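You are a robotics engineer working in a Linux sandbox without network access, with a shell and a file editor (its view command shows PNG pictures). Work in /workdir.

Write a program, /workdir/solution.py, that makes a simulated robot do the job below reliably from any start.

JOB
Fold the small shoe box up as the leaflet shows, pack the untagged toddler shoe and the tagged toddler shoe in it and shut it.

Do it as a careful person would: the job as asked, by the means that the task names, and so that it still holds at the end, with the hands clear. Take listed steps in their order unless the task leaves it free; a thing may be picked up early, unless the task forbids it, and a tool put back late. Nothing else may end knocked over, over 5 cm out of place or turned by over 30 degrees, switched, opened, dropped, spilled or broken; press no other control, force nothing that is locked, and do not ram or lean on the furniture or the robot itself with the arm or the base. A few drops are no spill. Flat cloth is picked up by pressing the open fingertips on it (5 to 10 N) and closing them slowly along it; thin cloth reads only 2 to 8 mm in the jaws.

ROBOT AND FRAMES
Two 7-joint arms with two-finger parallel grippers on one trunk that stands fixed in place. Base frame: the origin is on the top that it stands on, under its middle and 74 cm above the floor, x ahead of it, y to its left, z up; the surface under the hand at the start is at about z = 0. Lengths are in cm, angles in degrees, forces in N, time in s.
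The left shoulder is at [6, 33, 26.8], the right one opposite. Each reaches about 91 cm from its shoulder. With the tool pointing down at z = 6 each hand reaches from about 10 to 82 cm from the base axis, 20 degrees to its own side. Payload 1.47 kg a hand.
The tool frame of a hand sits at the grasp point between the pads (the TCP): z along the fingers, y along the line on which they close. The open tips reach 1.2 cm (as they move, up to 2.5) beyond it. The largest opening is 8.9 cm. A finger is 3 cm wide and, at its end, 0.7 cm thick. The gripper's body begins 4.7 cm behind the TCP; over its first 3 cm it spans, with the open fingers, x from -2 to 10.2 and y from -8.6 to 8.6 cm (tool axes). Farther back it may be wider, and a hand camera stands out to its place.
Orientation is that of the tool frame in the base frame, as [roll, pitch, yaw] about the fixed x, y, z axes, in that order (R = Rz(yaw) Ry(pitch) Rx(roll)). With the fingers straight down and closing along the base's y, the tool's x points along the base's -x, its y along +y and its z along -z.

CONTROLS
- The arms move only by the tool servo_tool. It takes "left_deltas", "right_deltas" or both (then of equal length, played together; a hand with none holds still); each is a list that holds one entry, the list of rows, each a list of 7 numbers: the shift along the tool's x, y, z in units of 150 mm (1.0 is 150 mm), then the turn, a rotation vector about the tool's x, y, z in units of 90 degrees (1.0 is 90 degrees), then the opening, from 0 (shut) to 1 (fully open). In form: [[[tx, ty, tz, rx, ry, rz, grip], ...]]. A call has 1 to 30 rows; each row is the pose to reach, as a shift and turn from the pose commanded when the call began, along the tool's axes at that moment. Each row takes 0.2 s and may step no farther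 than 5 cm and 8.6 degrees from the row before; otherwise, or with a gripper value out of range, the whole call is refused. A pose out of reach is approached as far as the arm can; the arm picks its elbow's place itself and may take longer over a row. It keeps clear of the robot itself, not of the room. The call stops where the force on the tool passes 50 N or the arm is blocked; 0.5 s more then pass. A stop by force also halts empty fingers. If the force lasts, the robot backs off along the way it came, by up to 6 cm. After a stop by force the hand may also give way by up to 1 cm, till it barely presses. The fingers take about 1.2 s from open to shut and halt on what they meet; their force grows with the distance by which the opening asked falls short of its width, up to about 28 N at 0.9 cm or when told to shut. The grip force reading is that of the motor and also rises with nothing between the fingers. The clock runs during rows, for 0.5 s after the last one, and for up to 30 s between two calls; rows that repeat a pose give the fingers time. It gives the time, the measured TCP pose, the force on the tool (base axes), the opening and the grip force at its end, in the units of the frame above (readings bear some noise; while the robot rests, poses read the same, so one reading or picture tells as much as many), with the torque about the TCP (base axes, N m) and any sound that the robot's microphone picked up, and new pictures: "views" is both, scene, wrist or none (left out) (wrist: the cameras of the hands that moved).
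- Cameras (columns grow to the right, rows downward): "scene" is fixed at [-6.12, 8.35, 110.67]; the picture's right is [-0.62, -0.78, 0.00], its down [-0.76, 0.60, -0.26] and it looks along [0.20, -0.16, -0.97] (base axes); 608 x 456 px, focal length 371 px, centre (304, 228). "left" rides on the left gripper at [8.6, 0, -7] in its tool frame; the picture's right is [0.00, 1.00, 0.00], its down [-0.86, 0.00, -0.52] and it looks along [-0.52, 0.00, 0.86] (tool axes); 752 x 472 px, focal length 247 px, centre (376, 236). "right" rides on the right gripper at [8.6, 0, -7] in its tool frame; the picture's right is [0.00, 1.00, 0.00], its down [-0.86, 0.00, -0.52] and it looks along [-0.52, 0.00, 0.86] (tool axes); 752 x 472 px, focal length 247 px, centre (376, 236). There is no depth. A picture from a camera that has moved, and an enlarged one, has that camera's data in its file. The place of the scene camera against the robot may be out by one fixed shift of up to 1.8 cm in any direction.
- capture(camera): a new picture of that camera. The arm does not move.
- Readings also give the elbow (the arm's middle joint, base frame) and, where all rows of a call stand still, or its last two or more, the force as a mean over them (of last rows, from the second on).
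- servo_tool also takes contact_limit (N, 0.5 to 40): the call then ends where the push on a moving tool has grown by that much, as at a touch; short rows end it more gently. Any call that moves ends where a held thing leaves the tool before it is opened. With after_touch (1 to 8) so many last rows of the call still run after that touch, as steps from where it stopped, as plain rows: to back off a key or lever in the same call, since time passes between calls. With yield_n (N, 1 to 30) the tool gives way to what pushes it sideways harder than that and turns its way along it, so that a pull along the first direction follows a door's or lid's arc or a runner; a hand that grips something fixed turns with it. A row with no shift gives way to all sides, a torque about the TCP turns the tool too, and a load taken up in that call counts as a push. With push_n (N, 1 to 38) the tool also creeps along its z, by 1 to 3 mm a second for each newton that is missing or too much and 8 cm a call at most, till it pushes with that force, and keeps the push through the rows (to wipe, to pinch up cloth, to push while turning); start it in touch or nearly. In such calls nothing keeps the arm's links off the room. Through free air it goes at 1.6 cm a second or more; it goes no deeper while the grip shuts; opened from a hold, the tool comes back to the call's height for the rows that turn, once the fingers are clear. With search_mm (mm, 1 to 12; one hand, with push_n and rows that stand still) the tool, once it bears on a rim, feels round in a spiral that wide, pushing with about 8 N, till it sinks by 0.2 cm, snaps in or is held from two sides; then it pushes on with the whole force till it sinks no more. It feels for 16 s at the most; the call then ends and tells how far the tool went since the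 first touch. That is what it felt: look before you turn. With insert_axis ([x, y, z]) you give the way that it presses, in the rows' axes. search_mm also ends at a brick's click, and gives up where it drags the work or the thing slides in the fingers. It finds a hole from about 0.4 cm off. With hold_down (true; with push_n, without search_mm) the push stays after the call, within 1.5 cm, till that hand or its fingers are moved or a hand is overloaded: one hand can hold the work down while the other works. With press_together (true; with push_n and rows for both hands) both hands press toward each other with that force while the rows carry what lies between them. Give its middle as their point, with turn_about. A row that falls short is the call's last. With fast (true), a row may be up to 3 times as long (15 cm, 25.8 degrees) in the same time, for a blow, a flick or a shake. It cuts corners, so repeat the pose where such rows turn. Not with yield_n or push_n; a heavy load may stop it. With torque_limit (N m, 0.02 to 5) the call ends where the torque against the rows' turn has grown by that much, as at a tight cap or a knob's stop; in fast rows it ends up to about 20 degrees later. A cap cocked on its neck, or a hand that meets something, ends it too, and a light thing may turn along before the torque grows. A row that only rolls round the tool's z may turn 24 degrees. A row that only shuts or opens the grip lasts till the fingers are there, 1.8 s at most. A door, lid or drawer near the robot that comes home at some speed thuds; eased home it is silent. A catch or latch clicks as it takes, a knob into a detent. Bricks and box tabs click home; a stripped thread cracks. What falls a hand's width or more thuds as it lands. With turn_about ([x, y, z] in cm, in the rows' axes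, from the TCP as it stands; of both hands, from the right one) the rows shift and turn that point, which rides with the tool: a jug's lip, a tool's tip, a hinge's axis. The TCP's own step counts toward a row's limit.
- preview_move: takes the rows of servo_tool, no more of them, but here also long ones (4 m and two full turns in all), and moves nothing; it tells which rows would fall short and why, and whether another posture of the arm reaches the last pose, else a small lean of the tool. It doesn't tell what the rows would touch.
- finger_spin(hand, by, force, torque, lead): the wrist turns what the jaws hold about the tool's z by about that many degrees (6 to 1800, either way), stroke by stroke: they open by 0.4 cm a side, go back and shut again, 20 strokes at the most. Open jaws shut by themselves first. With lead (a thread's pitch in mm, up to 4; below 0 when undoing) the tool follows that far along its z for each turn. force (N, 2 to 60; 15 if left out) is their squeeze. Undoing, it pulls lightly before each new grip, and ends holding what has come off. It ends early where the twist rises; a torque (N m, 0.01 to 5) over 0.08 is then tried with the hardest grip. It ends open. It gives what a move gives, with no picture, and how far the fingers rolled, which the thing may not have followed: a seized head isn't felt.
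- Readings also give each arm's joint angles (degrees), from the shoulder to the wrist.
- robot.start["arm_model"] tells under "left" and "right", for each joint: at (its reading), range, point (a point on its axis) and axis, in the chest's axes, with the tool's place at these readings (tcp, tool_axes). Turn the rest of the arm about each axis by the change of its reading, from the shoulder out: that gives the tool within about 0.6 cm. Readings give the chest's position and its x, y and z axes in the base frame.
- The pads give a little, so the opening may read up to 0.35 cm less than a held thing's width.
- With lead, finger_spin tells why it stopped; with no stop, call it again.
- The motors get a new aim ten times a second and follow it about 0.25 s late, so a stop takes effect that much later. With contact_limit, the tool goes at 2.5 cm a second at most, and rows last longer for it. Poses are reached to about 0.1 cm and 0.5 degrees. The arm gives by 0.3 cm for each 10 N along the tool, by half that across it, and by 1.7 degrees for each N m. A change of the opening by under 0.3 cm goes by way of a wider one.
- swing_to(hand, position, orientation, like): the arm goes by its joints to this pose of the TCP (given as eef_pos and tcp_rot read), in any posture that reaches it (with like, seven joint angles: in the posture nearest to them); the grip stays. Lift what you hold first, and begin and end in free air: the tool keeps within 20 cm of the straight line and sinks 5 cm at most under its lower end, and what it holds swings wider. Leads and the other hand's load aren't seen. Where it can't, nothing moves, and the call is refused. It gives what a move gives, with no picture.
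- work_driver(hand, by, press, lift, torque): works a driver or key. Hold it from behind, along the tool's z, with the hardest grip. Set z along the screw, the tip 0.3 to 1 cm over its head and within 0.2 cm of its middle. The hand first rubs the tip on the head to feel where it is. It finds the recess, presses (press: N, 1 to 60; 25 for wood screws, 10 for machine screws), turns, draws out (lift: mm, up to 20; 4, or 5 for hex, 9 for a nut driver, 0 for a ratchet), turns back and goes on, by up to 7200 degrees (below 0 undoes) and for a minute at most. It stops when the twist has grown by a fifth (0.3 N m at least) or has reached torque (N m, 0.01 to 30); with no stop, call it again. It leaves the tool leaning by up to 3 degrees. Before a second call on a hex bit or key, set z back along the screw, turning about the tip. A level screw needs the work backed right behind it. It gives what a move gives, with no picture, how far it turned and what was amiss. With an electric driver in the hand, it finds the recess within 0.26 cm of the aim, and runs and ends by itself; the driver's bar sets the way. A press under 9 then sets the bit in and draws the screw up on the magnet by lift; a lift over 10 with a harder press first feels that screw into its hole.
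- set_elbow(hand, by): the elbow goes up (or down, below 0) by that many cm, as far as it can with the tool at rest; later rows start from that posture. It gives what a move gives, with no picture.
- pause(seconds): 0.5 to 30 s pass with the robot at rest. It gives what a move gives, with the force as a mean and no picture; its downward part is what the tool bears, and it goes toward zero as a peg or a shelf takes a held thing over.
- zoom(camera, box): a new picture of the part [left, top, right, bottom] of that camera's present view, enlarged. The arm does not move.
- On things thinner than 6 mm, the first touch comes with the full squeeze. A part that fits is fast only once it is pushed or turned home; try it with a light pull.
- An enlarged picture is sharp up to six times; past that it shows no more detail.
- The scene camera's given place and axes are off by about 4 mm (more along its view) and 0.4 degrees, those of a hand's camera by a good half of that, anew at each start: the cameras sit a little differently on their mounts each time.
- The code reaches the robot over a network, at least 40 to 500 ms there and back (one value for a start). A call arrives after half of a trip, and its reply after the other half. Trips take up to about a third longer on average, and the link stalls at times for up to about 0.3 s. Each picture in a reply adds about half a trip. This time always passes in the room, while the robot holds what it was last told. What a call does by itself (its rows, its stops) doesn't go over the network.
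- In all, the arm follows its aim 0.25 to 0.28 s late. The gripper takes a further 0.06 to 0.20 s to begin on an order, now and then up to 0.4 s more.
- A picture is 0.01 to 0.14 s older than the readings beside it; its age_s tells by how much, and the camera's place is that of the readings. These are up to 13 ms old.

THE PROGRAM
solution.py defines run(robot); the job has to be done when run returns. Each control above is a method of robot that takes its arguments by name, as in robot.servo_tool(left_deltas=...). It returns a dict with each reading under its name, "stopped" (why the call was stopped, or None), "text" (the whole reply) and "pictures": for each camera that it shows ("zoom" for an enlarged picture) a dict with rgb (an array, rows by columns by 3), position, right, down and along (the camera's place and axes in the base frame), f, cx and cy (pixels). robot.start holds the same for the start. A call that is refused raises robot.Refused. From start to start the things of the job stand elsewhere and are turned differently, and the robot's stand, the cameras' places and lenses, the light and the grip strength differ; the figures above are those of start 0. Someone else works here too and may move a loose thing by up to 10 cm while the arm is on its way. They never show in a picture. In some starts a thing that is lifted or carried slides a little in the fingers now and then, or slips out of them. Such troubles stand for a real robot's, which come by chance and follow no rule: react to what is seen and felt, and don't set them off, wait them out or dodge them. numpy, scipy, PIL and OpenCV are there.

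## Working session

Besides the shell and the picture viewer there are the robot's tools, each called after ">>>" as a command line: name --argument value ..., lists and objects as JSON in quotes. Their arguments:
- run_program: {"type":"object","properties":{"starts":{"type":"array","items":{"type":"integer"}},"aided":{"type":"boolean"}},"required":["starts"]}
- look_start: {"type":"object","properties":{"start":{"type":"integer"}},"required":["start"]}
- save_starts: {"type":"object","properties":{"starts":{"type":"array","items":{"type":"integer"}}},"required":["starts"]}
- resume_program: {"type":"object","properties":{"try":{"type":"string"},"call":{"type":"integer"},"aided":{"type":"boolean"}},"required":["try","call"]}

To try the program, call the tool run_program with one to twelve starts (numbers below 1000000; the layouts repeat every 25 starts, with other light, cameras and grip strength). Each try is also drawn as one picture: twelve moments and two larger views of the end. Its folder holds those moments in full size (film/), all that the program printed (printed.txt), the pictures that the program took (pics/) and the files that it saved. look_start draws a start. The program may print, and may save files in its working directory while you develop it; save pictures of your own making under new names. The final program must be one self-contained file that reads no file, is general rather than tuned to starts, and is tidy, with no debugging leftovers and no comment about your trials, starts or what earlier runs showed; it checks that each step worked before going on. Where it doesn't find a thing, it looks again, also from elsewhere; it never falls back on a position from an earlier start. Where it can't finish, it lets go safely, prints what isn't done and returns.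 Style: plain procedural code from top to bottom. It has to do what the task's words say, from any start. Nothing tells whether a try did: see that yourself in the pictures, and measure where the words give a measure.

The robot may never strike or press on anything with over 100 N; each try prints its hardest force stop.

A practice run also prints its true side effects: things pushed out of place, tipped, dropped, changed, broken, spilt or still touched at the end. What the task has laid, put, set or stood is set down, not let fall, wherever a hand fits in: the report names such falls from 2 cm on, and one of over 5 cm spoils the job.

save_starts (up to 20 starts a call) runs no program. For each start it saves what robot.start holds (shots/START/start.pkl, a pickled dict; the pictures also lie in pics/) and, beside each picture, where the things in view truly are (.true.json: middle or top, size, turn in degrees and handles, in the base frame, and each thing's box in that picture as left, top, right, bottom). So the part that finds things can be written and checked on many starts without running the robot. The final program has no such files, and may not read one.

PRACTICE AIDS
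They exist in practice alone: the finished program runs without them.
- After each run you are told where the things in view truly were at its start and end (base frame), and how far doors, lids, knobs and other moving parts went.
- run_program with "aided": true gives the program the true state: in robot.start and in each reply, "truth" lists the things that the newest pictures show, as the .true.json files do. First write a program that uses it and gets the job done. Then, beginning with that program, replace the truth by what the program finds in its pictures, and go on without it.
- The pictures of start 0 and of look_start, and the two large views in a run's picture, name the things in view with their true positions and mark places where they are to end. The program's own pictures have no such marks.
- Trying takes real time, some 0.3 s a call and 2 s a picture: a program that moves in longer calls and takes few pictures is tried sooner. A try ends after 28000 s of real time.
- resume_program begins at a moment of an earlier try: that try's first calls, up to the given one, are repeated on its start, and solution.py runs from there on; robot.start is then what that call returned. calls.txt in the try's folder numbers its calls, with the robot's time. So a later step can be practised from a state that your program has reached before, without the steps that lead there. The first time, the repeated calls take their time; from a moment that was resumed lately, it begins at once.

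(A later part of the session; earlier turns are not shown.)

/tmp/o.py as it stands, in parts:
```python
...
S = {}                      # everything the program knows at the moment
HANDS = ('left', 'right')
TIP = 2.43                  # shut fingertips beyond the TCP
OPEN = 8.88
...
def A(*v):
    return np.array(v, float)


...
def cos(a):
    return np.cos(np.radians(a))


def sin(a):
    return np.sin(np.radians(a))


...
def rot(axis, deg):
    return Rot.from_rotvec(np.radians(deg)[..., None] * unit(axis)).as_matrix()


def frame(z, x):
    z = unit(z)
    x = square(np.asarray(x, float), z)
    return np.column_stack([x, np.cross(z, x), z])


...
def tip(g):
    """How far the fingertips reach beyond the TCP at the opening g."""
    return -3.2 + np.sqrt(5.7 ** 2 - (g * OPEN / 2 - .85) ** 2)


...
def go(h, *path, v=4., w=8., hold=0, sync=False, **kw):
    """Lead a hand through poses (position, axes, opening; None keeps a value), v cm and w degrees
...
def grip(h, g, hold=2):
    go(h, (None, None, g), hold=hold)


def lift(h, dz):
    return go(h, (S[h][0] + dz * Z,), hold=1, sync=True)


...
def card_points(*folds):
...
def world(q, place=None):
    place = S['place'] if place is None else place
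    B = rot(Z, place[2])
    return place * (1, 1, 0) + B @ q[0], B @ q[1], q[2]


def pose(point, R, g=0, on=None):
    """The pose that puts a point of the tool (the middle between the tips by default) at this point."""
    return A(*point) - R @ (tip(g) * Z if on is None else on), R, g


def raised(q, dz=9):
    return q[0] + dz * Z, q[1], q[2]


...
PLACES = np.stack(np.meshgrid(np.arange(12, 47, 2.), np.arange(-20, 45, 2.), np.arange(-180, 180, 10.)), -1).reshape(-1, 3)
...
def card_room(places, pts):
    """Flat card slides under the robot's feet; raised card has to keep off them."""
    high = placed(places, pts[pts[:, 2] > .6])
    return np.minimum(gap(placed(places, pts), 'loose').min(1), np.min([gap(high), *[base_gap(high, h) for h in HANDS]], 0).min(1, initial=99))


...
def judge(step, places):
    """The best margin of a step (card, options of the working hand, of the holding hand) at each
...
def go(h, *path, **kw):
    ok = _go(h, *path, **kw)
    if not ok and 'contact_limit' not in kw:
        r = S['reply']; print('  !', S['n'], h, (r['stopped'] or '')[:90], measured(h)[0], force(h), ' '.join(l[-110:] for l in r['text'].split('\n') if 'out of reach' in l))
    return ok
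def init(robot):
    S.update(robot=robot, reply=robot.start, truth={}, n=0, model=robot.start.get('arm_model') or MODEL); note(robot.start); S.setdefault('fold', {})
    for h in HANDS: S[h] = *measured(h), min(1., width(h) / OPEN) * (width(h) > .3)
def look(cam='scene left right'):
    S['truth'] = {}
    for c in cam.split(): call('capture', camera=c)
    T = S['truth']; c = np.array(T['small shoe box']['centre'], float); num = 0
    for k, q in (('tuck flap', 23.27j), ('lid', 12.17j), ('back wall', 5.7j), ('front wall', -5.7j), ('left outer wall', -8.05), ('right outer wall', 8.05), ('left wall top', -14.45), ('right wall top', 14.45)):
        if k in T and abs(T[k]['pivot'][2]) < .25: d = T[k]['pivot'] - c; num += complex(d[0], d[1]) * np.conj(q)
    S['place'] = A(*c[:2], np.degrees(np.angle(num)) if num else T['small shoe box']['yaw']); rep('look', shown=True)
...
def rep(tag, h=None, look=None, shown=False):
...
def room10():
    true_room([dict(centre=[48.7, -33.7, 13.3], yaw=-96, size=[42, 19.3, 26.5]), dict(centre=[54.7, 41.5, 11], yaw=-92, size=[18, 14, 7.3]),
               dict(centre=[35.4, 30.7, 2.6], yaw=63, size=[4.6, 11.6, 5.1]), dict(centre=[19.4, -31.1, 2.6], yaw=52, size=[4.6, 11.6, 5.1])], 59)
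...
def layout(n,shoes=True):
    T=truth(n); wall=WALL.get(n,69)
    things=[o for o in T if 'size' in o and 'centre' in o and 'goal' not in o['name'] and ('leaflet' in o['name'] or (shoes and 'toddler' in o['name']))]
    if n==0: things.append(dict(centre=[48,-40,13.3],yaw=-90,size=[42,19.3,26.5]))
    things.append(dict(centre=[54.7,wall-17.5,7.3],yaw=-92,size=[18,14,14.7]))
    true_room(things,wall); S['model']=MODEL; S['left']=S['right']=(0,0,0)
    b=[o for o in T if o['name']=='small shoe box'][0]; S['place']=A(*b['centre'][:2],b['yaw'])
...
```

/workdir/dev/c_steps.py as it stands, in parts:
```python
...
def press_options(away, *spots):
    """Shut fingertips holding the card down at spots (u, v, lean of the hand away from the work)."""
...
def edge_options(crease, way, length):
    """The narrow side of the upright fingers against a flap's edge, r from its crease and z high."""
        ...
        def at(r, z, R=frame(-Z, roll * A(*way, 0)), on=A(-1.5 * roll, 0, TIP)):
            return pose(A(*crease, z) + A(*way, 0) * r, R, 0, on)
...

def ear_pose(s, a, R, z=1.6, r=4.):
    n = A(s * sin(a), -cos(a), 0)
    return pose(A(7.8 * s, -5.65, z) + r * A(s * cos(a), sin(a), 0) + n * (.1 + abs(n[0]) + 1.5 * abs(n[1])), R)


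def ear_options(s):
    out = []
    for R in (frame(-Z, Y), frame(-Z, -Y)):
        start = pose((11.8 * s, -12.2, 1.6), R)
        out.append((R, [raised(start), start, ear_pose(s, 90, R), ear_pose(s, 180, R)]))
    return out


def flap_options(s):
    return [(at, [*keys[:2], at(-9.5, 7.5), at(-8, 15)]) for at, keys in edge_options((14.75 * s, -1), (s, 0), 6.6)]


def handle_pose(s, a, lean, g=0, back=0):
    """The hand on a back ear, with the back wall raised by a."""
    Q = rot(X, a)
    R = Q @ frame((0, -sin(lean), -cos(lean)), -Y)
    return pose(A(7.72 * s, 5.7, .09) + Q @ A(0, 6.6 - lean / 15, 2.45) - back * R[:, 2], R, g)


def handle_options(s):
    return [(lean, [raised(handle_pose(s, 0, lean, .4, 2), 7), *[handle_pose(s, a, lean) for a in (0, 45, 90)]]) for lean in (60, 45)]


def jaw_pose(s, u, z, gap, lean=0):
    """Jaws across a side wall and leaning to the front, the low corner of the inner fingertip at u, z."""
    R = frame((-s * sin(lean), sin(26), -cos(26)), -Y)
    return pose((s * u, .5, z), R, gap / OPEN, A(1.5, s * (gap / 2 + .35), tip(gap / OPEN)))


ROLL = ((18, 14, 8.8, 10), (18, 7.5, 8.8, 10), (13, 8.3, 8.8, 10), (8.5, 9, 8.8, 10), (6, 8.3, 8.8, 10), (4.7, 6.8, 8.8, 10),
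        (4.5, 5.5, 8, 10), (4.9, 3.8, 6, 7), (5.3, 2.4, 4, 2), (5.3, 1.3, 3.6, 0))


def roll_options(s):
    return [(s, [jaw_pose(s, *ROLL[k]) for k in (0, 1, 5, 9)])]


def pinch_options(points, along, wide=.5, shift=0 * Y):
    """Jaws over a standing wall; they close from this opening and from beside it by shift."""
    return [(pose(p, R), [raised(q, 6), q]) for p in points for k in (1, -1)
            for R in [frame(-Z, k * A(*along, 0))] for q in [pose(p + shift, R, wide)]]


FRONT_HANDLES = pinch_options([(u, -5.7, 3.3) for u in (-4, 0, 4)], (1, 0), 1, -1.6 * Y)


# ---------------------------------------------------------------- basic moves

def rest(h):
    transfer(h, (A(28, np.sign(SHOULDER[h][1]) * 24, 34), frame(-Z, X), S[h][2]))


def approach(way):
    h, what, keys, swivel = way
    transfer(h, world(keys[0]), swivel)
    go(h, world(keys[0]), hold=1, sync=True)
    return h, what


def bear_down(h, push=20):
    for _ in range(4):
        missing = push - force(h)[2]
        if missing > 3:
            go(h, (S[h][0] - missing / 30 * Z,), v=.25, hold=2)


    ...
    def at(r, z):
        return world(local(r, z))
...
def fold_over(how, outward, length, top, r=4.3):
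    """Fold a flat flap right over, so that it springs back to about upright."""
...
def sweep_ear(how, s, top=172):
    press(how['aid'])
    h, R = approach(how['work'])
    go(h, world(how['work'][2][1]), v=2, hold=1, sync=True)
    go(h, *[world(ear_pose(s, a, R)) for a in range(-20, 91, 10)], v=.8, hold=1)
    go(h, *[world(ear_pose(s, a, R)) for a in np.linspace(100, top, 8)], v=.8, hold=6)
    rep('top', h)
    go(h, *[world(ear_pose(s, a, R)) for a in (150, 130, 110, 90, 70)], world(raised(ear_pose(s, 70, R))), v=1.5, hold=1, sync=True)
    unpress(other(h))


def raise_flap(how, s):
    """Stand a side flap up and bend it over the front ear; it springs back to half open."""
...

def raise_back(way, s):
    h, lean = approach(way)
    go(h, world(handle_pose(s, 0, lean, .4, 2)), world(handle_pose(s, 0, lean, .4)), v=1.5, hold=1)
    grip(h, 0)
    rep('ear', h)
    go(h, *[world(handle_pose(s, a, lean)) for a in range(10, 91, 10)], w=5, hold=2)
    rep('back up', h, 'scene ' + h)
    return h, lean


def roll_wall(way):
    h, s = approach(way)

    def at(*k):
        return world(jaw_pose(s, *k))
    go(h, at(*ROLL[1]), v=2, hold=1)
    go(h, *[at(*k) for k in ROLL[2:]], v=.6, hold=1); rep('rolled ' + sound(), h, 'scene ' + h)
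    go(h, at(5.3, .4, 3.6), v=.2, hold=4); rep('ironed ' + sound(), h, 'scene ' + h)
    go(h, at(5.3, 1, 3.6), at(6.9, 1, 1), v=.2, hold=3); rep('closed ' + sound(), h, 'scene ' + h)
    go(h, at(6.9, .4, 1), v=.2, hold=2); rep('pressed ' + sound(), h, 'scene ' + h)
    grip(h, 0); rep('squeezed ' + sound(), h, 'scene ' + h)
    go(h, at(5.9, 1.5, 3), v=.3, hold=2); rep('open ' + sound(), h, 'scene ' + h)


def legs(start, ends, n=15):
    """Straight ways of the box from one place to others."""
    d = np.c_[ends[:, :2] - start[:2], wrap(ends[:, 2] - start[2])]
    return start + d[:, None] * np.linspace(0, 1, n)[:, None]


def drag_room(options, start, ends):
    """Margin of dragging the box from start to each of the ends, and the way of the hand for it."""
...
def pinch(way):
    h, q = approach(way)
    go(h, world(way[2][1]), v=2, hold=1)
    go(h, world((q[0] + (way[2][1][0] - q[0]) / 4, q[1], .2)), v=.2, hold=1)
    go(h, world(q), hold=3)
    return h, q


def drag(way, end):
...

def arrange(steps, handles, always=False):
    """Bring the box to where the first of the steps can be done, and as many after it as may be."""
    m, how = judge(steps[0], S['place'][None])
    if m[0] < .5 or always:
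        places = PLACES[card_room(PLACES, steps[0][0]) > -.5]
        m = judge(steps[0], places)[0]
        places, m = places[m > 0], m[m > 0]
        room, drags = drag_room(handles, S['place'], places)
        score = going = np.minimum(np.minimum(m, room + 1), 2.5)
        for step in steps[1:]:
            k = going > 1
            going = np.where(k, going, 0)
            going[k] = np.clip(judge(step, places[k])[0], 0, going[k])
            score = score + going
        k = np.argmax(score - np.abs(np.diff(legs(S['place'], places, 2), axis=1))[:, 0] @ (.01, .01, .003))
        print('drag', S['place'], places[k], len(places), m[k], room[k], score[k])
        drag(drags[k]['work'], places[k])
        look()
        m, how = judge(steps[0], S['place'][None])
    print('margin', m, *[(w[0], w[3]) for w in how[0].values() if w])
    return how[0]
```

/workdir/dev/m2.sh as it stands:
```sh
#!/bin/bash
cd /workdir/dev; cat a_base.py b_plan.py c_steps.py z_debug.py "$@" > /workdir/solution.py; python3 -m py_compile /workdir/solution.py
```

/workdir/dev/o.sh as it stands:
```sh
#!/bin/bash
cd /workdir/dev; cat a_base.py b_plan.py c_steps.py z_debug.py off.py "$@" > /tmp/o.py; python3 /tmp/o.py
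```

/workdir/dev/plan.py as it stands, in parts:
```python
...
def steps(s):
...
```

```bash
cd /workdir/dev && cat > t4.py <<'EOF'
def jp(s,u,z,gap,lean,tilt,flip):
    R = frame((-s * sin(lean), sin(tilt), -cos(tilt)), -Y*flip)
    return pose((s * u, .5 if tilt>0 else -2, z), R, gap / OPEN, A(1.5*flip*np.sign(tilt), flip*s * (gap / 2 + .35), tip(gap / OPEN)))
def ro(s,tilt,flip): return [(s,[jp(s,*ROLL[k],tilt,flip) for k in (0,1,5,9)])]
def vert(s,lean): 
    R=frame((0,sin(lean),-cos(lean)),-Y); return [pose(A(7.72*s,5.7,-1.2)+rot(X,a)@A(0,4.3,3.5),R) for a in (0,45,90)]
def count(step):
    pl=PLACES[card_room(PLACES,step[0])>-.5]; m,how=judge(step,pl); return '%d(%.1f)'%((m>-.3).sum(),m.max())
for n in (10,5,6,3):
    layout(n,n!=3)
    for s in (1,-1):
        F={'front':85,('outer',s):35,('top',s):35,('inner',s):11}
        for t in (1,-1): F['front ear',t]=F['back ear',t]=90
        card=card_points(F,{**F,'back':90,'lid':-23})
        out=[]
        for an,aid in (('rigid',handle_options(-s)),('vert',[(0,vert(-s,0))])):
            for bn,work in (('fwd',ro(s,24,1)),('back',ro(s,-24,1)),('flip',ro(s,24,-1)),('up',ro(s,.01,1))):
                out.append('%s/%s %s'%(an,bn,count((card,work,aid))))
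        print(n,s,*out,flush=True)
EOF
time ./o.sh t4.py
```

```text
10 1 rigid/fwd 57(0.0) rigid/back 77(0.2) rigid/flip 15(0.0) rigid/up 65(1.3) vert/fwd 569(2.4) vert/back 529(1.7) vert/flip 313(2.0) vert/up 574(1.2)
10 -1 rigid/fwd 27(0.0) rigid/back 43(0.2) rigid/flip 21(0.0) rigid/up 52(1.3) vert/fwd 299(2.4) vert/back 424(1.7) vert/flip 300(2.4) vert/up 456(1.2)
5 1 rigid/fwd 0(-1.6) rigid/back 0(-1.3) rigid/flip 0(-1.6) rigid/up 0(-1.5) vert/fwd 147(2.4) vert/back 85(1.7) vert/flip 83(1.3) vert/up 119(1.2)
5 -1 rigid/fwd 2(0.0) rigid/back 0(-1.4) rigid/flip 0(-1.5) rigid/up 0(-0.6) vert/fwd 22(1.9) vert/back 43(1.7) vert/flip 22(2.4) vert/up 34(1.2)
6 1 rigid/fwd 1(-0.2) rigid/back 1(-0.3) rigid/flip 1(-0.2) rigid/up 9(0.3) vert/fwd 371(2.4) vert/back 267(1.7) vert/flip 215(1.5) vert/up 312(1.2)
6 -1 rigid/fwd 24(0.0) rigid/back 21(0.2) rigid/flip 31(0.0) rigid/up 46(1.3) vert/fwd 86(2.4) vert/back 189(1.7) vert/flip 82(2.4) vert/up 192(1.2)
3 1 rigid/fwd 1(-0.2) rigid/back 8(-0.1) rigid/flip 1(-0.2) rigid/up 14(0.4) vert/fwd 461(2.4) vert/back 354(1.7) vert/flip 275(1.5) vert/up 406(1.2)
3 -1 rigid/fwd 71(0.0) rigid/back 30(0.2) rigid/flip 67(0.0) rigid/up 68(1.3) vert/fwd 173(2.4) vert/back 240(1.7) vert/flip 151(2.4) vert/up 262(1.2)
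real	3m46.803s
user	2m55.239s
sys	0m51.327s
```

```bash
cd /workdir/dev
python3 - <<'EOF'
s=open('c_steps.py').read()
old=s[s.index("def handle_pose"):s.index("def jaw_pose")]
new='''def handle_pose(s, a, R, g=0):
    """The pads on a back ear, with the back wall raised by a."""
    return pose(A(7.75 * s, 5.7, .09) + rot(X, a) @ A(0, 3.6, 3.3), R, g, 1.1 * Z)


def handle_options(s):
    return [(R, [raised(handle_pose(s, 0, R, .4), 6), *[handle_pose(s, a, R) for a in (0, 45, 90)]])
            for lean in (0, 20) for R in [frame((0, sin(lean), -cos(lean)), -Y)]]


'''
s=s.replace(old,new)
old=s[s.index("def roll_options"):s.index("def pinch_options")]
new='''def roll_options(s):
    return [(s, [jaw_pose(s, *ROLL[k]) for k in (0, 1, 5, 9)])]


def first_roll_options(s):
    q, keys = front_handle(4 * s, s)
    return [(q, keys + roll_options(s)[0][1])]


def front_handle(u, s):
    """Jaws over the front wall; they close from beside it, since it may lean out."""
    R = frame(-Z, s * X)
    q = pose((u, -7.3, 3.3), R, 1)
    return pose((u, -5.7, 3.3), R), [raised(q, 6), q]


def side_handles(s, leans=(0,)):
    """Jaws over a finished side wall."""
    return [(pose((7.75 * s, -1, 3), R), [raised(q, 6), q]) for lean in leans
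            for R in [frame((0, sin(lean), -cos(lean)), -Y)] for q in [pose((7.75 * s, -1, 3), R, .45)]]


FRONT_HANDLES = [front_handle(u, s) for u in (-4, 0, 4) for s in (1, -1)]


'''
s=s.replace(old,new)
s=s.replace(s[s.index("def pinch_options"):s.index("# ---------------------------------------------------------------- basic moves")],"")
old=s[s.index("def raise_back"):s.index("def roll_wall")]
new='''def raise_back(how, s):
    b, q = pinch(how['work'])
    h, R = approach(how['aid'])
    go(h, world(handle_pose(s, 0, R, .4)), v=1.5, hold=1)
    grip(h, .005, 4)
    rep('ear', h)
    for part in ((10, 20, 30), (40, 50, 60), (70, 80, 90), (95, 100)):
        go(h, *[world(handle_pose(s, a, R, .005)) for a in part], v=.4, hold=1)
        rep('back up', h, 'scene ' + b)
    grip(h, 0)
    bear_down(h, 12); rep('down', h, 'scene ' + b)
    grip(b, .35)
    lift(b, 7)


'''
s=s.replace(old,new)
s=s.replace("""def roll_wall(way):
    h, s = approach(way)
""","""def roll_wall(way, s):
    h = way[0]
    approach((h, s, roll_options(s)[0][1], way[3]))
""")
s=s.replace("""    go(h, *[world(ear_pose(s, a, R)) for a in range(-20, 91, 10)], v=.8, hold=1)
""","""    for part in ((-20, -10, 0), (10, 20), (30, 40, 50), (60, 70), (80, 90)):
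        go(h, *[world(ear_pose(s, a, R)) for a in part], v=.8, hold=1); rep('sweep', h, 'scene ' + h)
""")
old=s[s.index("def arrange"):]
new='''def arrange(steps, handles, always=False):
    """Bring the box to where the first of the steps can be done, and as many after it as may be."""
    m, how = judge(steps[0], S['place'][None])
    if m[0] < .5 or always:
        places = PLACES[card_room(PLACES, steps[0][0]) > 0]
        m = judge(steps[0], places)[0]
        places, m = places[m > 0], m[m > 0]
        room, drags = drag_room(handles, S['place'], places)
        going = np.minimum(np.minimum(m, room + .5), 2)
        score = going - np.abs(np.diff(legs(S['place'], places, 2), axis=1))[:, 0] @ (.01, .01, .003)
        for step in steps[1:]:
            k = going > 1
            going = np.where(k, going, 0)
            going[k] = np.clip(judge(step, places[k])[0], 0, going[k])
            score = score + going / 2
        k = np.argmax(score)
        print('drag', places[k], len(places), '%.1f %.1f %.1f' % (m[k], room[k], score[k]))
        drag(drags[k]['work'], places[k])
        look()
        m, how = judge(steps[0], S['place'][None])
    print('margin', m, *[(w[0], w[3]) for w in how[0].values() if w])
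    for h in HANDS:
        rest(h)
    return how[0]
'''
s=s.replace(old,new)
open('c_steps.py','w').write(s)
EOF
cat > e19.py <<'EOF'
def run(robot):
    init(robot); room10(); S['fold']=F={}; look('scene right'); lift('left',6)
    card=card_points({'front':82},{'front':150})
    front=(card,edge_options((-3,-5.7),(0,-1),6.3),press_options((0,1),(-3,16,15)))
    for h in HANDS: rest(h)
    m,how=judge(front,S['place'][None])
    fold_over(how[0],(0,-1),6.3,152); F['front']=82; look()
    card=card_points(F)
    ears={s:(card,ear_options(s),press_options((0,1),(0,17,0),(0,10.5,15),(0,17,15))) for s in (1,-1)}
    backs={s:(card,edge_options((7.8*s,8.3),(s,0),5.4),press_options((-s,0),(-13*s,4,0),(-5*s,8.3,22),(-13*s,4,15))) for s in (1,-1)}
    flap={s:(card,flap_options(s),press_options((-s,0),(-13*s,0,0),(-13*s,0,15))) for s in (1,-1)}
    todo=[ears[1],ears[-1],backs[1],backs[-1],flap[1]]
    for i,s in enumerate((1,-1)):
        sweep_ear(arrange(todo[i:],FRONT_HANDLES),s); F['front ear',s]=90; look()
    for i,s in enumerate((1,-1)):
        fold_over(arrange(todo[2+i:],FRONT_HANDLES),(s,0),5.4,160,3.8); F['back ear',s]=90; look()
    raise_flap(arrange([flap[1]],FRONT_HANDLES,True),1); F.update({('outer',1):35,('top',1):35,('inner',1):11}); look()
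    how=arrange([(card_points(F,{**F,'back':90,'lid':-23}),first_roll_options(1),handle_options(-1))],FRONT_HANDLES)
    raise_back(how,-1); F.update(back=90,lid=-23)
    roll_wall(how['work'],1)
EOF
./m2.sh e19.py
```

```text
(no output)
```

>>> resume_program --try "023_start10" --call 46 --aided true

```text
start 10: the program ran to its end; ended at 625 s after 335 calls; force stops 0; side effects: baby box left back ear is still touched; baby box right inner is still touched; picture: runs/038_start10/film.png
truly, at the start (base frame, cm): small shoe box middle [17.3, 7.3, 0.1], turned -100.0 degrees; untagged toddler shoe middle [35.4, 30.7, 2.6], turned 63.0 degrees; small shoe box inside top [17.7, 7.3, 0.2], turned -100.0 degrees; tagged toddler shoe middle [19.4, -31.1, 2.6], turned 52.0 degrees; small shoe box tuck flap middle [43.0, 2.8, 0.1], turned to -0.0 degrees (shut 90.0, open 0.0); small shoe box right lid wing middle [33.1, -5.3, 0.1], turned to 0.0 degrees (shut 90.0, open 0.0); small shoe box lid middle [34.7, 4.3, 0.1], turned to -0.0 degrees (shut 90.0, open 0.0); box leaflet middle [48.7, -33.7, 13.3], turned -96.0 degrees; small shoe box right back ear middle [24.1, -4.4, 0.1], turned to 0.0 degrees (shut 90.0, open 0.0); small shoe box left lid wing middle [36.5, 13.7, 0.1], turned to 0.0 degrees (shut 90.0, open 0.0); packed blue carton middle [54.7, 41.5, 11.0], turned -92.0 degrees; small shoe box back wall middle [26.1, 5.8, 0.1], turned to -0.0 degrees (shut 90.0, open 0.0); small shoe box left back ear middle [27.7, 16.0, 0.1], turned to 0.0 degrees (shut 90.0, open 0.0); packed blue carton middle [54.5, 42.0, 3.7], turned -87.0 degrees; small shoe box left inner wall middle [20.5, 25.2, 0.1], turned to 0.0 degrees (shut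 90.0, open 0.0); small shoe box right outer wall middle [15.3, -3.8, 0.1], turned to -0.0 degrees (shut 90.0, open 0.0)
truly, at the end (base frame, cm): small shoe box middle [25.7, -9.4, 0.1], turned 41.0 degrees; untagged toddler shoe middle [35.4, 30.7, 2.6], turned 63.0 degrees; small shoe box inside top [25.4, -9.1, 0.2], turned 41.0 degrees; tagged toddler shoe middle [19.4, -31.1, 2.6], turned 52.0 degrees; small shoe box left back ear middle [16.4, -10.7, 4.0], turned to 88.9 degrees (shut 90.0, open 0.0); small shoe box right back ear middle [28.1, -0.5, 4.0], turned to 93.8 degrees (shut 90.0, open 0.0); small shoe box right inner wall middle [34.8, -1.4, 1.5], turned to 145.1 degrees (shut 90.0, open 0.0); small shoe box right outer wall middle [34.2, -1.9, 0.1], turned to -0.1 degrees (shut 90.0, open 0.0); small shoe box right front ear middle [34.4, -6.9, 3.6], turned to 81.5 degrees (shut 90.0, open 0.0); small shoe box left outer wall middle [17.2, -16.8, 0.1], turned to 0.1 degrees (shut 90.0, open 0.0); small shoe box left front ear middle [22.2, -17.5, 3.6], turned to 87.5 degrees (shut 90.0, open 0.0); small shoe box back wall middle [20.8, -3.8, 2.8], turned to 58.4 degrees (shut 90.0, open 0.0); small shoe box right wall top middle [36.8, 0.3, 0.2], turned to 11.2 degrees (shut 90.0, open 0.0); small shoe box left wall top middle [14.6, -19.1, 0.1], turned to 0.7 degrees (shut 90.0, open 0.0); small shoe box left lid wing middle [9.3, -5.3, 8.6], turned to -0.8 degrees (shut 90.0, open 0.0); small shoe box front wall middle [29.9, -14.1, 3.2], turned to 78.4 degrees (shut 90.0, open 0.0)
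truly, parts that move: small shoe box tuck flap turns from 90 (shut) to 0 (open) degrees: -0 at the start, -0 to 0.2 on the way, 0.2 at the end; small shoe box right lid wing turns from 90 (shut) to 0 (open) degrees: 0 at the start, 0 to 1.1 on the way, 1 at the end; small shoe box lid turns from 90 (shut) to 0 (open) degrees: -0 at the start, -50.7 to 0.6 on the way, -25.5 at the end; small shoe box right back ear turns from 90 (shut) to 0 (open) degrees: 0 at the start, 0 to 163.1 on the way, 93.8 at the end; small shoe box left lid wing turns from 90 (shut) to 0 (open) degrees: 0 at the start, -5.1 to 1.4 on the way, -0.8 at the end; small shoe box back wall turns from 90 (shut) to 0 (open) degrees: -0 at the start, -0.3 to 61 on the way, 58.4 at the end; small shoe box left back ear turns from 90 (shut) to 0 (open) degrees: 0 at the start, 0 to 162.8 on the way, 88.9 at the end; small shoe box left inner wall turns from 90 (shut) to 0 (open) degrees: 0 at the start, 0 to 0 on the way, -0 at the end
 lfe=88
drag [ 26.   6. -90.] 1035 2.0 2.2 3.9
156 look box[26.1, 6.0, 0.1] -90.0 t0 fw=83 lfe=88 rfe=81
margin [1.89] ('right', 0) ('left', 0)
179 top p[5.69 8.1 1.3 ] F[0.3 0.1 0.8] w0.01
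185 look box[26.1, 6.1, 0.1] -91.0 t0 lfe=88 rbe=94 rfe=81
margin [3.] ('left', 0) ('right', 0)
209 top p[-5.73 8.23 1.33] F[-0.3 0.1 0.2] w0.00
215 look box[26.1, 6.0, 0.1] -90.0 t0 lbe=93 lfe=88 rbe=94 rfe=81
drag [ 26.   6. -90.] 663 2.2 2.3 2.0
232 look box[26.0, 6.1, 0.1] -90.0 t0 fw=83 lbe=93 lfe=88 rbe=94 rfe=81
margin [2.25] ('right', -30) ('left', 30)
250 flap p[ 6.59 -0.97 7.21] F[ 0.6 -0.3 0.6] w0.01 box[26.1, 6.1, 0.1] -90.0 t0 fw=81 lbe=93 lfe=88 rbe=94 rfe=85 riw=89 row=70 rwt=15
258 look box[26.0, 6.1, 0.1] -90.0 t0 fw=81 lbe=93 lfe=88 rbe=94 rfe=82 riw=48 row=34 rwt=5
drag [24. -8. 40.] 544 0.9 0.5 0.3
276 look box[23.8, -8.0, 0.1] 40.0 t0 fw=83 lbe=93 lfe=88 rbe=93 rfe=82 riw=48 row=28 rwt=5
margin [0.9] ('left', 0) ('right', -30)
293 ear p[-7.7  9.18 1.94] F[-0. -0.1 0. ] w0.19
294 back up p[-7.98 7.69 3.19] F[-3. 11.9 -5.9] w0.22 box[24.6, -8.8, 1.0] 42.0 t1 bw=2 fw=92 lbe=89 lfe=88 rfe=84 rwt=5
297 back up p[-7.84 5.44 3.47] F[-7.5 18.5 -2.5] w0.22 box[25.3, -9.2, 0.6] 43.0 t3 bw=23 fw=92 lbe=90 lfe=88 lid=-20 rbe=93 rfe=84 rwt=5
300 back up p[-7.7  3.22 3.17] F[-12.6 15.1 22.1] w0.22 box[25.4, -9.2, 0.5] 43.0 t4 bw=46 fw=92 lbe=89 lfe=88 llw=-5 lid=-51 rbe=93 rfe=84
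303 back up p[-7.59 2.4  2.56] F[-11.4  8.2 22.9] w0.22 box[25.4, -9.1, 0.4] 43.0 t3 bw=59 fw=92 lbe=89 lfe=88 lid=-26 rbe=93 rfe=84
306 down p[-7.57 2.36 2.43] F[-10.7  8.2 21.3] w0.22 box[25.3, -9.0, 0.4] 43.0 t3 bw=61 fw=92 lbe=88 lfe=88 lid=-26 rbe=93 rfe=84
318 rolled p[7.42 1.84 1.97] F[ 1.2 -0.3 0.9] w3.58 box[25.7, -9.4, 0.1] 41.0 t0 bw=58 fw=83 lbe=89 lfe=88 rbe=93 rfe=83 riw=156 row=8 rwt=16
321 ironed p[7.43 1.84 1.1 ] F[0.5 0.1 1.4] w3.58 box[25.7, -9.4, 0.1] 41.0 t0 bw=58 fw=83 lbe=89 lfe=88 rbe=93 rfe=82 riw=156 row=2 rwt=24
324 closed p[7.67 1.83 1.72] F[-0.2 0.5 0.3] w0.95 box[25.7, -9.4, 0.1] 41.0 t0 bw=58 fw=78 lbe=89 lfe=88 rbe=99 rfe=83 riw=149 row=10 rwt=14
327 pressed p[7.69 1.9 1.1 ] F[-0.6 -0.1 0.8] w0.95 box[25.7, -9.3, 0.1] 41.0 t0 bw=58 fw=78 lbe=89 lfe=88 rbe=101 rfe=83 riw=154 row=8 rwt=15
330 squeezed p[8.25 1.93 1.08] F[6. 0.2 0.3] w0.18 box[25.7, -9.3, 0.1] 41.0 t0 bw=58 fw=78 lbe=89 lfe=88 rbe=92 rfe=82 riw=153 row=2 rwt=15
333 open p[7.71 1.92 2.28] F[-2.5 1.  1.5] w2.99 box[25.7, -9.4, 0.1] 41.0 t0 bw=58 fw=78 lbe=89 lfe=88 rbe=94 rfe=82 riw=145 rwt=11
```

```bash
cd /workdir && grep -v "^ *2[5-9][0-9]\|^3" runs/038_start10/printed.txt | head -24 | cut -c1-150; python3 - <<'EOF'
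import json
for l in map(json.loads,open('/workdir/runs/038_start10/log.jsonl')):
    r=l['r']
    if 284<=l['n']<=306 and 'left_eef_pos' in r and l['name']=='servo_tool': print(l['n'],[(r[h+'_width'],r[h+'_gripper_force'],r[h+'_wrist_torque']) for h in ('left','right')],r['left_wrist_force'])
EOF
```

```text
 2 look box[23.6, 8.3, 0.1] -97.0 t0 
 27 top p[-2.98 -3.47 2.17] F[ 0.4 -1.7 5.1] w0.01
 33 look box[24.2, 8.2, 0.1] -97.0 t0 fw=82
drag [ 22.   2. -80.] 759 2.1 1.0 4.1
 48 look box[22.0, 2.1, 0.1] -80.0 t0 fw=83
margin [2.19] ('left', -30) ('right', 30)
 65 sweep p[11.83 -7.32 1.71] F[ 1.4 -0.9 -0.9] w0.00 box[22.1, 2.2, 0.1] -80.0 t0 fw=86 rfe=4
 68 sweep p[12.18 -6.05 1.69] F[ 1.4 -0.7 1.3] w0.00 box[22.1, 2.2, 0.2] -80.0 t0 fw=91 rfe=16
 71 sweep p[11.84 -3.87 1.68] F[ 0.7 -0.9 0.7] w0.00 box[22.1, 2.2, 0.1] -80.0 t0 fw=92 rfe=44
 74 sweep p[10.61 -2.48 1.72] F[ 1.2 0.1 -0.2] w0.00 box[22.1, 2.2, 0.1] -80.0 t0 fw=92 rfe=69
 77 sweep p[ 9.06 -1.77 1.82] F[3.4 0. 2.2] w0.00 box[22.1, 2.5, 0.1] -81.0 t0 fw=92 rfe=89
 80 top p[ 4.02 -3.47 1.72] F[0.2 0.2 0.5] w0.00
 86 look box[22.1, 3.8, 0.1] -85.0 t0 fw=69 rfe=81
drag [ 24.   2. -80.] 1011 1.9 1.8 3.8
103 look box[24.1, 2.1, 0.1] -80.0 t0 fw=83 rfe=81
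margin [1.76] ('right', 30) ('left', -30)
118 sweep p[-11.8  -7.07  1.59] F[-0.9 0.3 -0.2] w0.01 box[24.2, 2.1, 0.1] -80.0 t0 fw=89 lfe=4
121 sweep p[-12.23 -5.84  1.57] F[-0.7 -0.8 0. ] w0.01 box[24.2, 2.1, 0.2] -80.0 t1 fw=92 lfe=20
124 sweep p[-11.7  -3.65  1.52] F[-0.6 -0.9 1. ] w0.01 box[24.2, 2.1, 0.1] -80.0 t0 fw=92 lfe=48
127 sweep p[-10.58 -2.26  1.56] F[-0.2 1.  1.3] w0.01 box[24.2, 2.1, 0.1] -80.0 t0 fw=92 lfe=72
130 sweep p[-8.9 -1.54 1.64] F[-2.9 -0.1 1.6] w0.01 box[24.4, 1.7, 0.1] -79.0 t0 fw=92 lfe=94
133 top p[-4.03 -3.24 1.58] F[-0.4 0.  0.4] w0.01
139 look box[24.5, 1.4, 0.1] -78.0 t0 fw=74 lfe=88
drag [ 26.   6. -90.] 1035 2.0 2.2 3.9
284 [(8.9, 0.0, [-0.05, 0.0, 0.02]), (0.01, 21.0, [-0.01, 0.0, 0.02])] [0.2, -0.6, 0.7]
285 [(1.77, 0.1, [-0.02, -0.01, 0.01]), (0.01, 21.6, [0.04, 0.0, 0.01])] [-0.1, 0.1, -0.4]
286 [(0.21, 24.2, [0.1, 0.05, -0.01]), (0.01, 21.4, [-0.04, -0.02, 0.02])] [-0.8, 1.2, 1.4]
287 [(0.21, 24.4, [0.08, 0.05, 0.02]), (3.58, 0.0, [0.02, -0.04, 0.02])] [1.1, 0.4, 1.8]
291 [(0.21, 24.0, [0.04, -0.05, 0.0]), (3.58, 0.0, [-0.01, 0.01, -0.02])] [0.1, 0.6, -0.5]
292 [(0.21, 23.8, [0.07, 0.01, 0.02]), (3.58, 0.0, [0.0, -0.03, -0.02])] [-0.4, 0.9, 0.6]
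293 [(0.21, 24.1, [0.04, 0.03, -0.01]), (0.19, 23.8, [0.0, 0.01, -0.05])] [-0.2, -0.5, 0.4]
294 [(0.26, 24.2, [-0.36, 0.35, 0.51]), (0.22, 24.6, [0.45, 0.58, 0.43])] [11.2, -6.7, 5.2]
297 [(0.27, 24.8, [-0.66, -0.42, 0.64]), (0.22, 24.6, [0.52, 0.58, 0.63])] [17.8, -8.4, 1.9]
300 [(0.36, 25.3, [-0.5, -0.7, 0.76]), (0.22, 23.8, [0.33, 0.57, 0.62])] [17.4, -8.3, 2.3]
303 [(0.36, 24.4, [-0.51, -0.63, 0.71]), (0.22, 24.1, [0.39, 0.48, 0.46])] [17.4, -7.4, 2.8]
306 [(0.3, 24.8, [-0.49, -0.63, 0.67]), (0.22, 24.6, [0.42, 0.38, 0.37])] [16.5, -6.4, 2.1]
```

```bash
cd /workdir/dev
python3 - <<'EOF'
s=open('c_steps.py').read()
old=s[s.index("def handle_pose"):s.index("def jaw_pose")]
new='''def prop_pose(s, a, R, clear=0):
    """The fingertips on the upper edge of a back ear, with the back wall raised by a."""
    return pose(A(7.75 * s, 5.7, .09) + rot(X, a) @ A(0, 6.05 + clear, 2.5), R, 0, A(1.5, 0, TIP))


def prop_options(s):
    return [(R, [raised(prop_pose(s, 0, R, 1), 7), *[prop_pose(s, a, R) for a in (0, 45, 90)]])
            for lean in (0, 15) for R in [frame((s * -sin(lean), 0, -cos(lean)), -Y)]]


'''
s=s.replace(old,new)
old=s[s.index("def raise_back"):s.index("def roll_wall")]
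new='''def raise_back(how, s):
    b, q = pinch(how['work'])
    h, R = approach(how['aid'])
    go(h, world(prop_pose(s, 0, R, 1)), world(prop_pose(s, 0, R)), v=1.5, hold=1)
    for part in ((10, 20, 30), (40, 50, 60), (70, 80, 90)):
        go(h, *[world(prop_pose(s, a, R)) for a in part], v=.4, hold=1)
        rep('back up', h, 'scene ' + b)
    bear_down(h, 14); rep('down', h, 'scene ' + b)
    grip(b, .35)
    lift(b, 7)


'''
s=s.replace(old,new)
s=s.replace("def ear_pose(s, a, R, z=1.6, r=4.):\n","def ear_pose(s, a, R, z=1.6):\n    r = np.interp(a, (40, 90, 110, 150), (4.3, 3, 3, 3.8))\n")
s=s.replace("for part in ((-20, -10, 0), (10, 20), (30, 40, 50), (60, 70), (80, 90)):","for part in (range(-20,71,10), (80, 90)):")
s=s.replace("((18, 14, 8.8, 10), (18, 7.5, 8.8, 10), (13, 8.3, 8.8, 10), (8.5, 9, 8.8, 10), (6, 8.3, 8.8, 10), (4.7, 6.8, 8.8, 10),\n        (4.5, 5.5, 8, 10), (4.9, 3.8, 6, 7), (5.3, 2.4, 4, 2), (5.3, 1.3, 3.6, 0))",
"((18.5, 14, 8.8, 10), (18.5, 6, 8.8, 10), (15, 5.2, 8.8, 10), (13, 6.5, 8.8, 10), (10.6, 7.7, 8.8, 10), (8, 8.2, 8.8, 10), (6, 8, 8.8, 10),\n        (4.7, 6.8, 8.8, 10), (4.5, 5.5, 8, 10), (4.9, 3.8, 6, 7), (5.3, 2.4, 4, 2), (5.3, 1.3, 3.6, 0))")
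s=s.replace("for k in (0, 1, 5, 9)]","for k in (0, 1, 7, 11)]")
s=s.replace("    go(h, *[at(*k) for k in ROLL[2:]], v=.6, hold=1); rep(","    go(h, *[at(*k) for k in ROLL[2:7]], v=.6, hold=1); rep('over', h, 'scene ' + h)\n    go(h, *[at(*k) for k in ROLL[7:]], v=.6, hold=1); rep(")
open('c_steps.py','w').write(s)
EOF
sed -i 's/handle_options(-1)/prop_options(-1)/; s/6.3,152/6.3,154/' e19.py; ./m2.sh e19.py
```

```text
(no output)
```

>>> resume_program --try "023_start10" --call 46 --aided true

```text
start 10: the program ran to its end; ended at 547 s after 283 calls; force stops 4, the hardest at 54 N; side effects: baby box flap is still touched; baby box right side is still touched; baby box right inner is still touched; picture: runs/039_start10/film.png
truly, at the start (base frame, cm): small shoe box middle [17.3, 7.3, 0.1], turned -100.0 degrees; untagged toddler shoe middle [35.4, 30.7, 2.6], turned 63.0 degrees; small shoe box inside top [17.7, 7.3, 0.2], turned -100.0 degrees; tagged toddler shoe middle [19.4, -31.1, 2.6], turned 52.0 degrees; small shoe box tuck flap middle [43.0, 2.8, 0.1], turned to -0.0 degrees (shut 90.0, open 0.0); small shoe box right lid wing middle [33.1, -5.3, 0.1], turned to 0.0 degrees (shut 90.0, open 0.0); small shoe box lid middle [34.7, 4.3, 0.1], turned to -0.0 degrees (shut 90.0, open 0.0); box leaflet middle [48.7, -33.7, 13.3], turned -96.0 degrees; small shoe box right back ear middle [24.1, -4.4, 0.1], turned to 0.0 degrees (shut 90.0, open 0.0); small shoe box left lid wing middle [36.5, 13.7, 0.1], turned to 0.0 degrees (shut 90.0, open 0.0); packed blue carton middle [54.7, 41.5, 11.0], turned -92.0 degrees; small shoe box back wall middle [26.1, 5.8, 0.1], turned to -0.0 degrees (shut 90.0, open 0.0); small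 shoe box left back ear middle [27.7, 16.0, 0.1], turned to 0.0 degrees (shut 90.0, open 0.0); packed blue carton middle [54.5, 42.0, 3.7], turned -87.0 degrees; small shoe box left inner wall middle [20.5, 25.2, 0.1], turned to 0.0 degrees (shut 90.0, open 0.0); small shoe box right outer wall middle [15.3, -3.8, 0.1], turned to -0.0 degrees (shut 90.0, open 0.0)
truly, at the end (base frame, cm): small shoe box middle [26.7, -6.7, 0.1], turned 67.0 degrees; untagged toddler shoe middle [35.4, 30.7, 2.6], turned 63.0 degrees; small shoe box inside top [26.3, -6.5, 0.2], turned 67.0 degrees; tagged toddler shoe middle [19.4, -31.1, 2.6], turned 52.0 degrees; small shoe box right wall top middle [29.8, 0.7, 6.7], turned to 16.0 degrees (shut 90.0, open 0.0); small shoe box right inner wall middle [28.8, -1.7, 5.1], turned to 109.5 degrees (shut 90.0, open 0.0); small shoe box right outer wall middle [29.8, 0.8, 3.3], turned to 90.7 degrees (shut 90.0, open 0.0); small shoe box right back ear middle [25.2, 2.4, 4.0], turned to 90.8 degrees (shut 90.0, open 0.0); small shoe box left back ear middle [19.0, -12.4, 4.0], turned to 80.3 degrees (shut 90.0, open 0.0); small shoe box right front ear middle [33.0, -0.9, 3.5], turned to 92.3 degrees (shut 90.0, open 0.0); small shoe box back wall middle [20.1, -3.9, 2.9], turned to 62.3 degrees (shut 90.0, open 0.0); small shoe box left lid wing middle [9.8, -10.1, 4.7], turned to 1.1 degrees (shut 90.0, open 0.0); small shoe box left front ear middle [27.0, -15.4, 3.5], turned to 88.4 degrees (shut 90.0, open 0.0); small shoe box left outer wall middle [22.4, -17.1, 0.1], turned to 0.6 degrees (shut 90.0, open 0.0); small shoe box front wall middle [32.4, -9.0, 3.2], turned to 81.7 degrees (shut 90.0, open 0.0); small shoe box lid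 middle [13.6, -1.2, 4.6], turned to -74.0 degrees (shut 90.0, open 0.0)
truly, parts that move: small shoe box tuck flap turns from 90 (shut) to 0 (open) degrees: -0 at the start, -1.4 to 0.1 on the way, -1.4 at the end; small shoe box right lid wing turns from 90 (shut) to 0 (open) degrees: 0 at the start, 0 to 1.1 on the way, 1 at the end; small shoe box lid turns from 90 (shut) to 0 (open) degrees: -0 at the start, -74 to 0.4 on the way, -74 at the end; small shoe box right back ear turns from 90 (shut) to 0 (open) degrees: 0 at the start, 0 to 162.9 on the way, 90.8 at the end; small shoe box left lid wing turns from 90 (shut) to 0 (open) degrees: 0 at the start, 0 to 1.4 on the way, 1.1 at the end; small shoe box back wall turns from 90 (shut) to 0 (open) degrees: -0 at the start, -0.2 to 62.3 on the way, 62.3 at the end; small shoe box left back ear turns from 90 (shut) to 0 (open) degrees: 0 at the start, 0 to 162.2 on the way, 80.3 at the end; small shoe box left inner wall turns from 90 (shut) to 0 (open) degrees: 0 at the start, 0 to 0 on the way, -0 at the end
0.0 t0 fw=85 lbe=93 lfe=89 rbe=93 rfe=89 riw=52 row=32
drag [26. -6. 70.] 361 1.7 0.5 0.4
226 look box[26.0, -6.0, 0.1] 70.0 t0 fw=85 lbe=93 lfe=89 rbe=93 rfe=89 riw=52 row=32
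margin [1.74] ('left', 0) ('right', -30)
244 back up p[-7.71 11.3  5.22] F[ 0.1 3. -0.2] w0.00 box[26.2, -6.1, 0.1] 71.0 t0 bw=9 fw=90 lbe=94 lfe=89 lid=-3 rbe=93 rfe=89 riw=52 row=32
247 back up p[-7.68 8.25 6.74] F[-0.4 5.7 4.6] w0.00 box[26.4, -6.2, 0.2] 71.0 t0 bw=32 fw=91 lbe=96 lfe=89 lid=-34 rbe=93 rfe=89 riw=52 row=32
250 back up p[-7.47 4.81 6.69] F[ 1.1 1.4 13.1] w0.00 box[26.3, -6.2, 0.2] 71.0 t1 bw=61 fw=91 lbe=97 lfe=89 lid=-72 rbe=93 rfe=89 riw=52 row=32
252 down p[-7.47 4.81 6.69] F[ 1.1 1.4 13.1] w0.00 box[26.3, -6.2, 0.2] 71.0 t1 bw=61 fw=91 lbe=97 lfe=89 lid=-72 rbe=93 rfe=89 riw=52 row=32
263 over p[10.85 1.82 7.79] F[-0.  0.9 0.5] w8.77 box[26.4, -6.2, 0.1] 71.0 t0 bw=60 lbe=97 lfe=89 lid=-72 rbe=93 rfe=89 riw=71 row=84 rwt=4
  ! 266 left stopped in row 10 (left hand): the force on the tool passed its limit at 52 N (the reading [27.45  0.79  7.57] [ 1.2 -0.1  1. ] 
266 rolled p[6.59 1.92 5.59] F[ 0.3 -1.2 1. ] w5.26 box[26.7, -6.0, 0.1] 69.0 t0 bw=61 fw=82 lbe=79 lfe=89 lid=-72 rfe=93 riw=103 row=91 rwt=7
  ! 269 left stopped in row 14 (left hand): the force on the tool passed its limit at 54 N (the reading [27.77  0.54  7.73] [ 2.2 -0.6  4.8] 
269 ironed p[6.56 1.61 5.54] F[ 0.2 -2.3 4.8] w3.50 box[26.7, -6.2, 0.1] 69.0 t0 bw=61 fw=82 lbe=82 lfe=88 lid=-73 rfe=90 riw=104 row=90 rwt=13
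  ! 272 left stopped in row 18 (left hand): the force on the tool passed its limit at 53 N (the reading [27.63  0.04  7.58] [ 1.8 -0.3 10.8] 
272 closed p[6.16 1.57 5.4 ] F[ 0.3 -1.8 10.8] w3.64 box[26.7, -6.5, 0.1] 67.0 t0 bw=62 fw=82 lbe=80 lfe=88 lid=-74 rfe=92 riw=104 row=91 rwt=16
  ! 275 left stopped in row 2 (left hand): the held thing left the tool; the commanded pose is now the  [27.6   0.14  7.7 ] [-0.1  1.4  2.8] 
275 pressed p[6.24 1.64 5.49] F[1.3 0.6 2.8] w3.29 box[26.6, -6.7, 0.1] 67.0 t0 bw=62 fw=82 lbe=80 lfe=88 lid=-74 rfe=92 riw=112 row=91 rwt=11
278 squeezed p[6.18 1.67 5.48] F[ 1.3 -0.3 2.7] w3.22 box[26.6, -6.7, 0.1] 67.0 t0 bw=62 fw=82 lbe=80 lfe=88 lid=-74 rfe=92 riw=112 row=91 rwt=12
  ! 281 left stopped in row 11 (left hand): the force on the tool passed its limit at 53 N (the reading [27.73  0.16  7.48] [0.  1.8 5.8] 
281 open p[6.29 1.54 5.27] F[1.7 0.6 5.8] w3.11 box[26.7, -6.7, 0.1] 67.0 t0 bw=62 fw=82 lbe=80 lfe=88 lid=-74 rfe=92 riw=110 row=91 rwt=16
```

```bash
cd /workdir && ls runs/023_start10/pics | head -20; ls shots/1/pics; python3 - <<'EOF'
import json,cv2,numpy as np
d='/workdir/shots/1/pics/'
import glob
for f in sorted(glob.glob(d+'*.json')):
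    if 'true' not in f: print(f,json.load(open(f)))
EOF
```

```text
000_left.json
000_left.png
000_right.json
000_right.png
000_scene.json
000_scene.png
001_scene.json
001_scene.png
010_scene.json
010_scene.png
011_right.json
011_right.png
018_scene.json
018_scene.png
019_right.json
019_right.png
026_scene.json
026_scene.png
027_right.json
027_right.png
000_left.json
000_left.png
000_left.true.json
000_right.json
000_right.png
000_right.true.json
000_scene.json
000_scene.png
000_scene.true.json
/workdir/shots/1/pics/000_left.json {'position': [25.45, 19.33, 41.22], 'right': [0.0, 1.0, 0.0002], 'down': [0.8559, -0.0002, 0.5171], 'along': [0.5171, 0.0001, -0.8559], 'f': 246.6, 'cx': 376.0, 'cy': 236.0, 'age_s': 0.02}
/workdir/shots/1/pics/000_right.json {'position': [34.79, -15.99, 32.31], 'right': [0.0002, 1.0, -0.0004], 'down': [0.8556, 0.0, 0.5176], 'along': [0.5176, -0.0005, -0.8556], 'f': 246.6, 'cx': 376.0, 'cy': 236.0, 'age_s': 0.019}
/workdir/shots/1/pics/000_scene.json {'position': [-12.81, -7.7, 104.14], 'right': [0.0633, -0.998, 0.0], 'down': [-0.9127, -0.0579, -0.4046], 'along': [0.4038, 0.0256, -0.9145], 'f': 511.5, 'cx': 304.0, 'cy': 228.0, 'age_s': 0.019}
```

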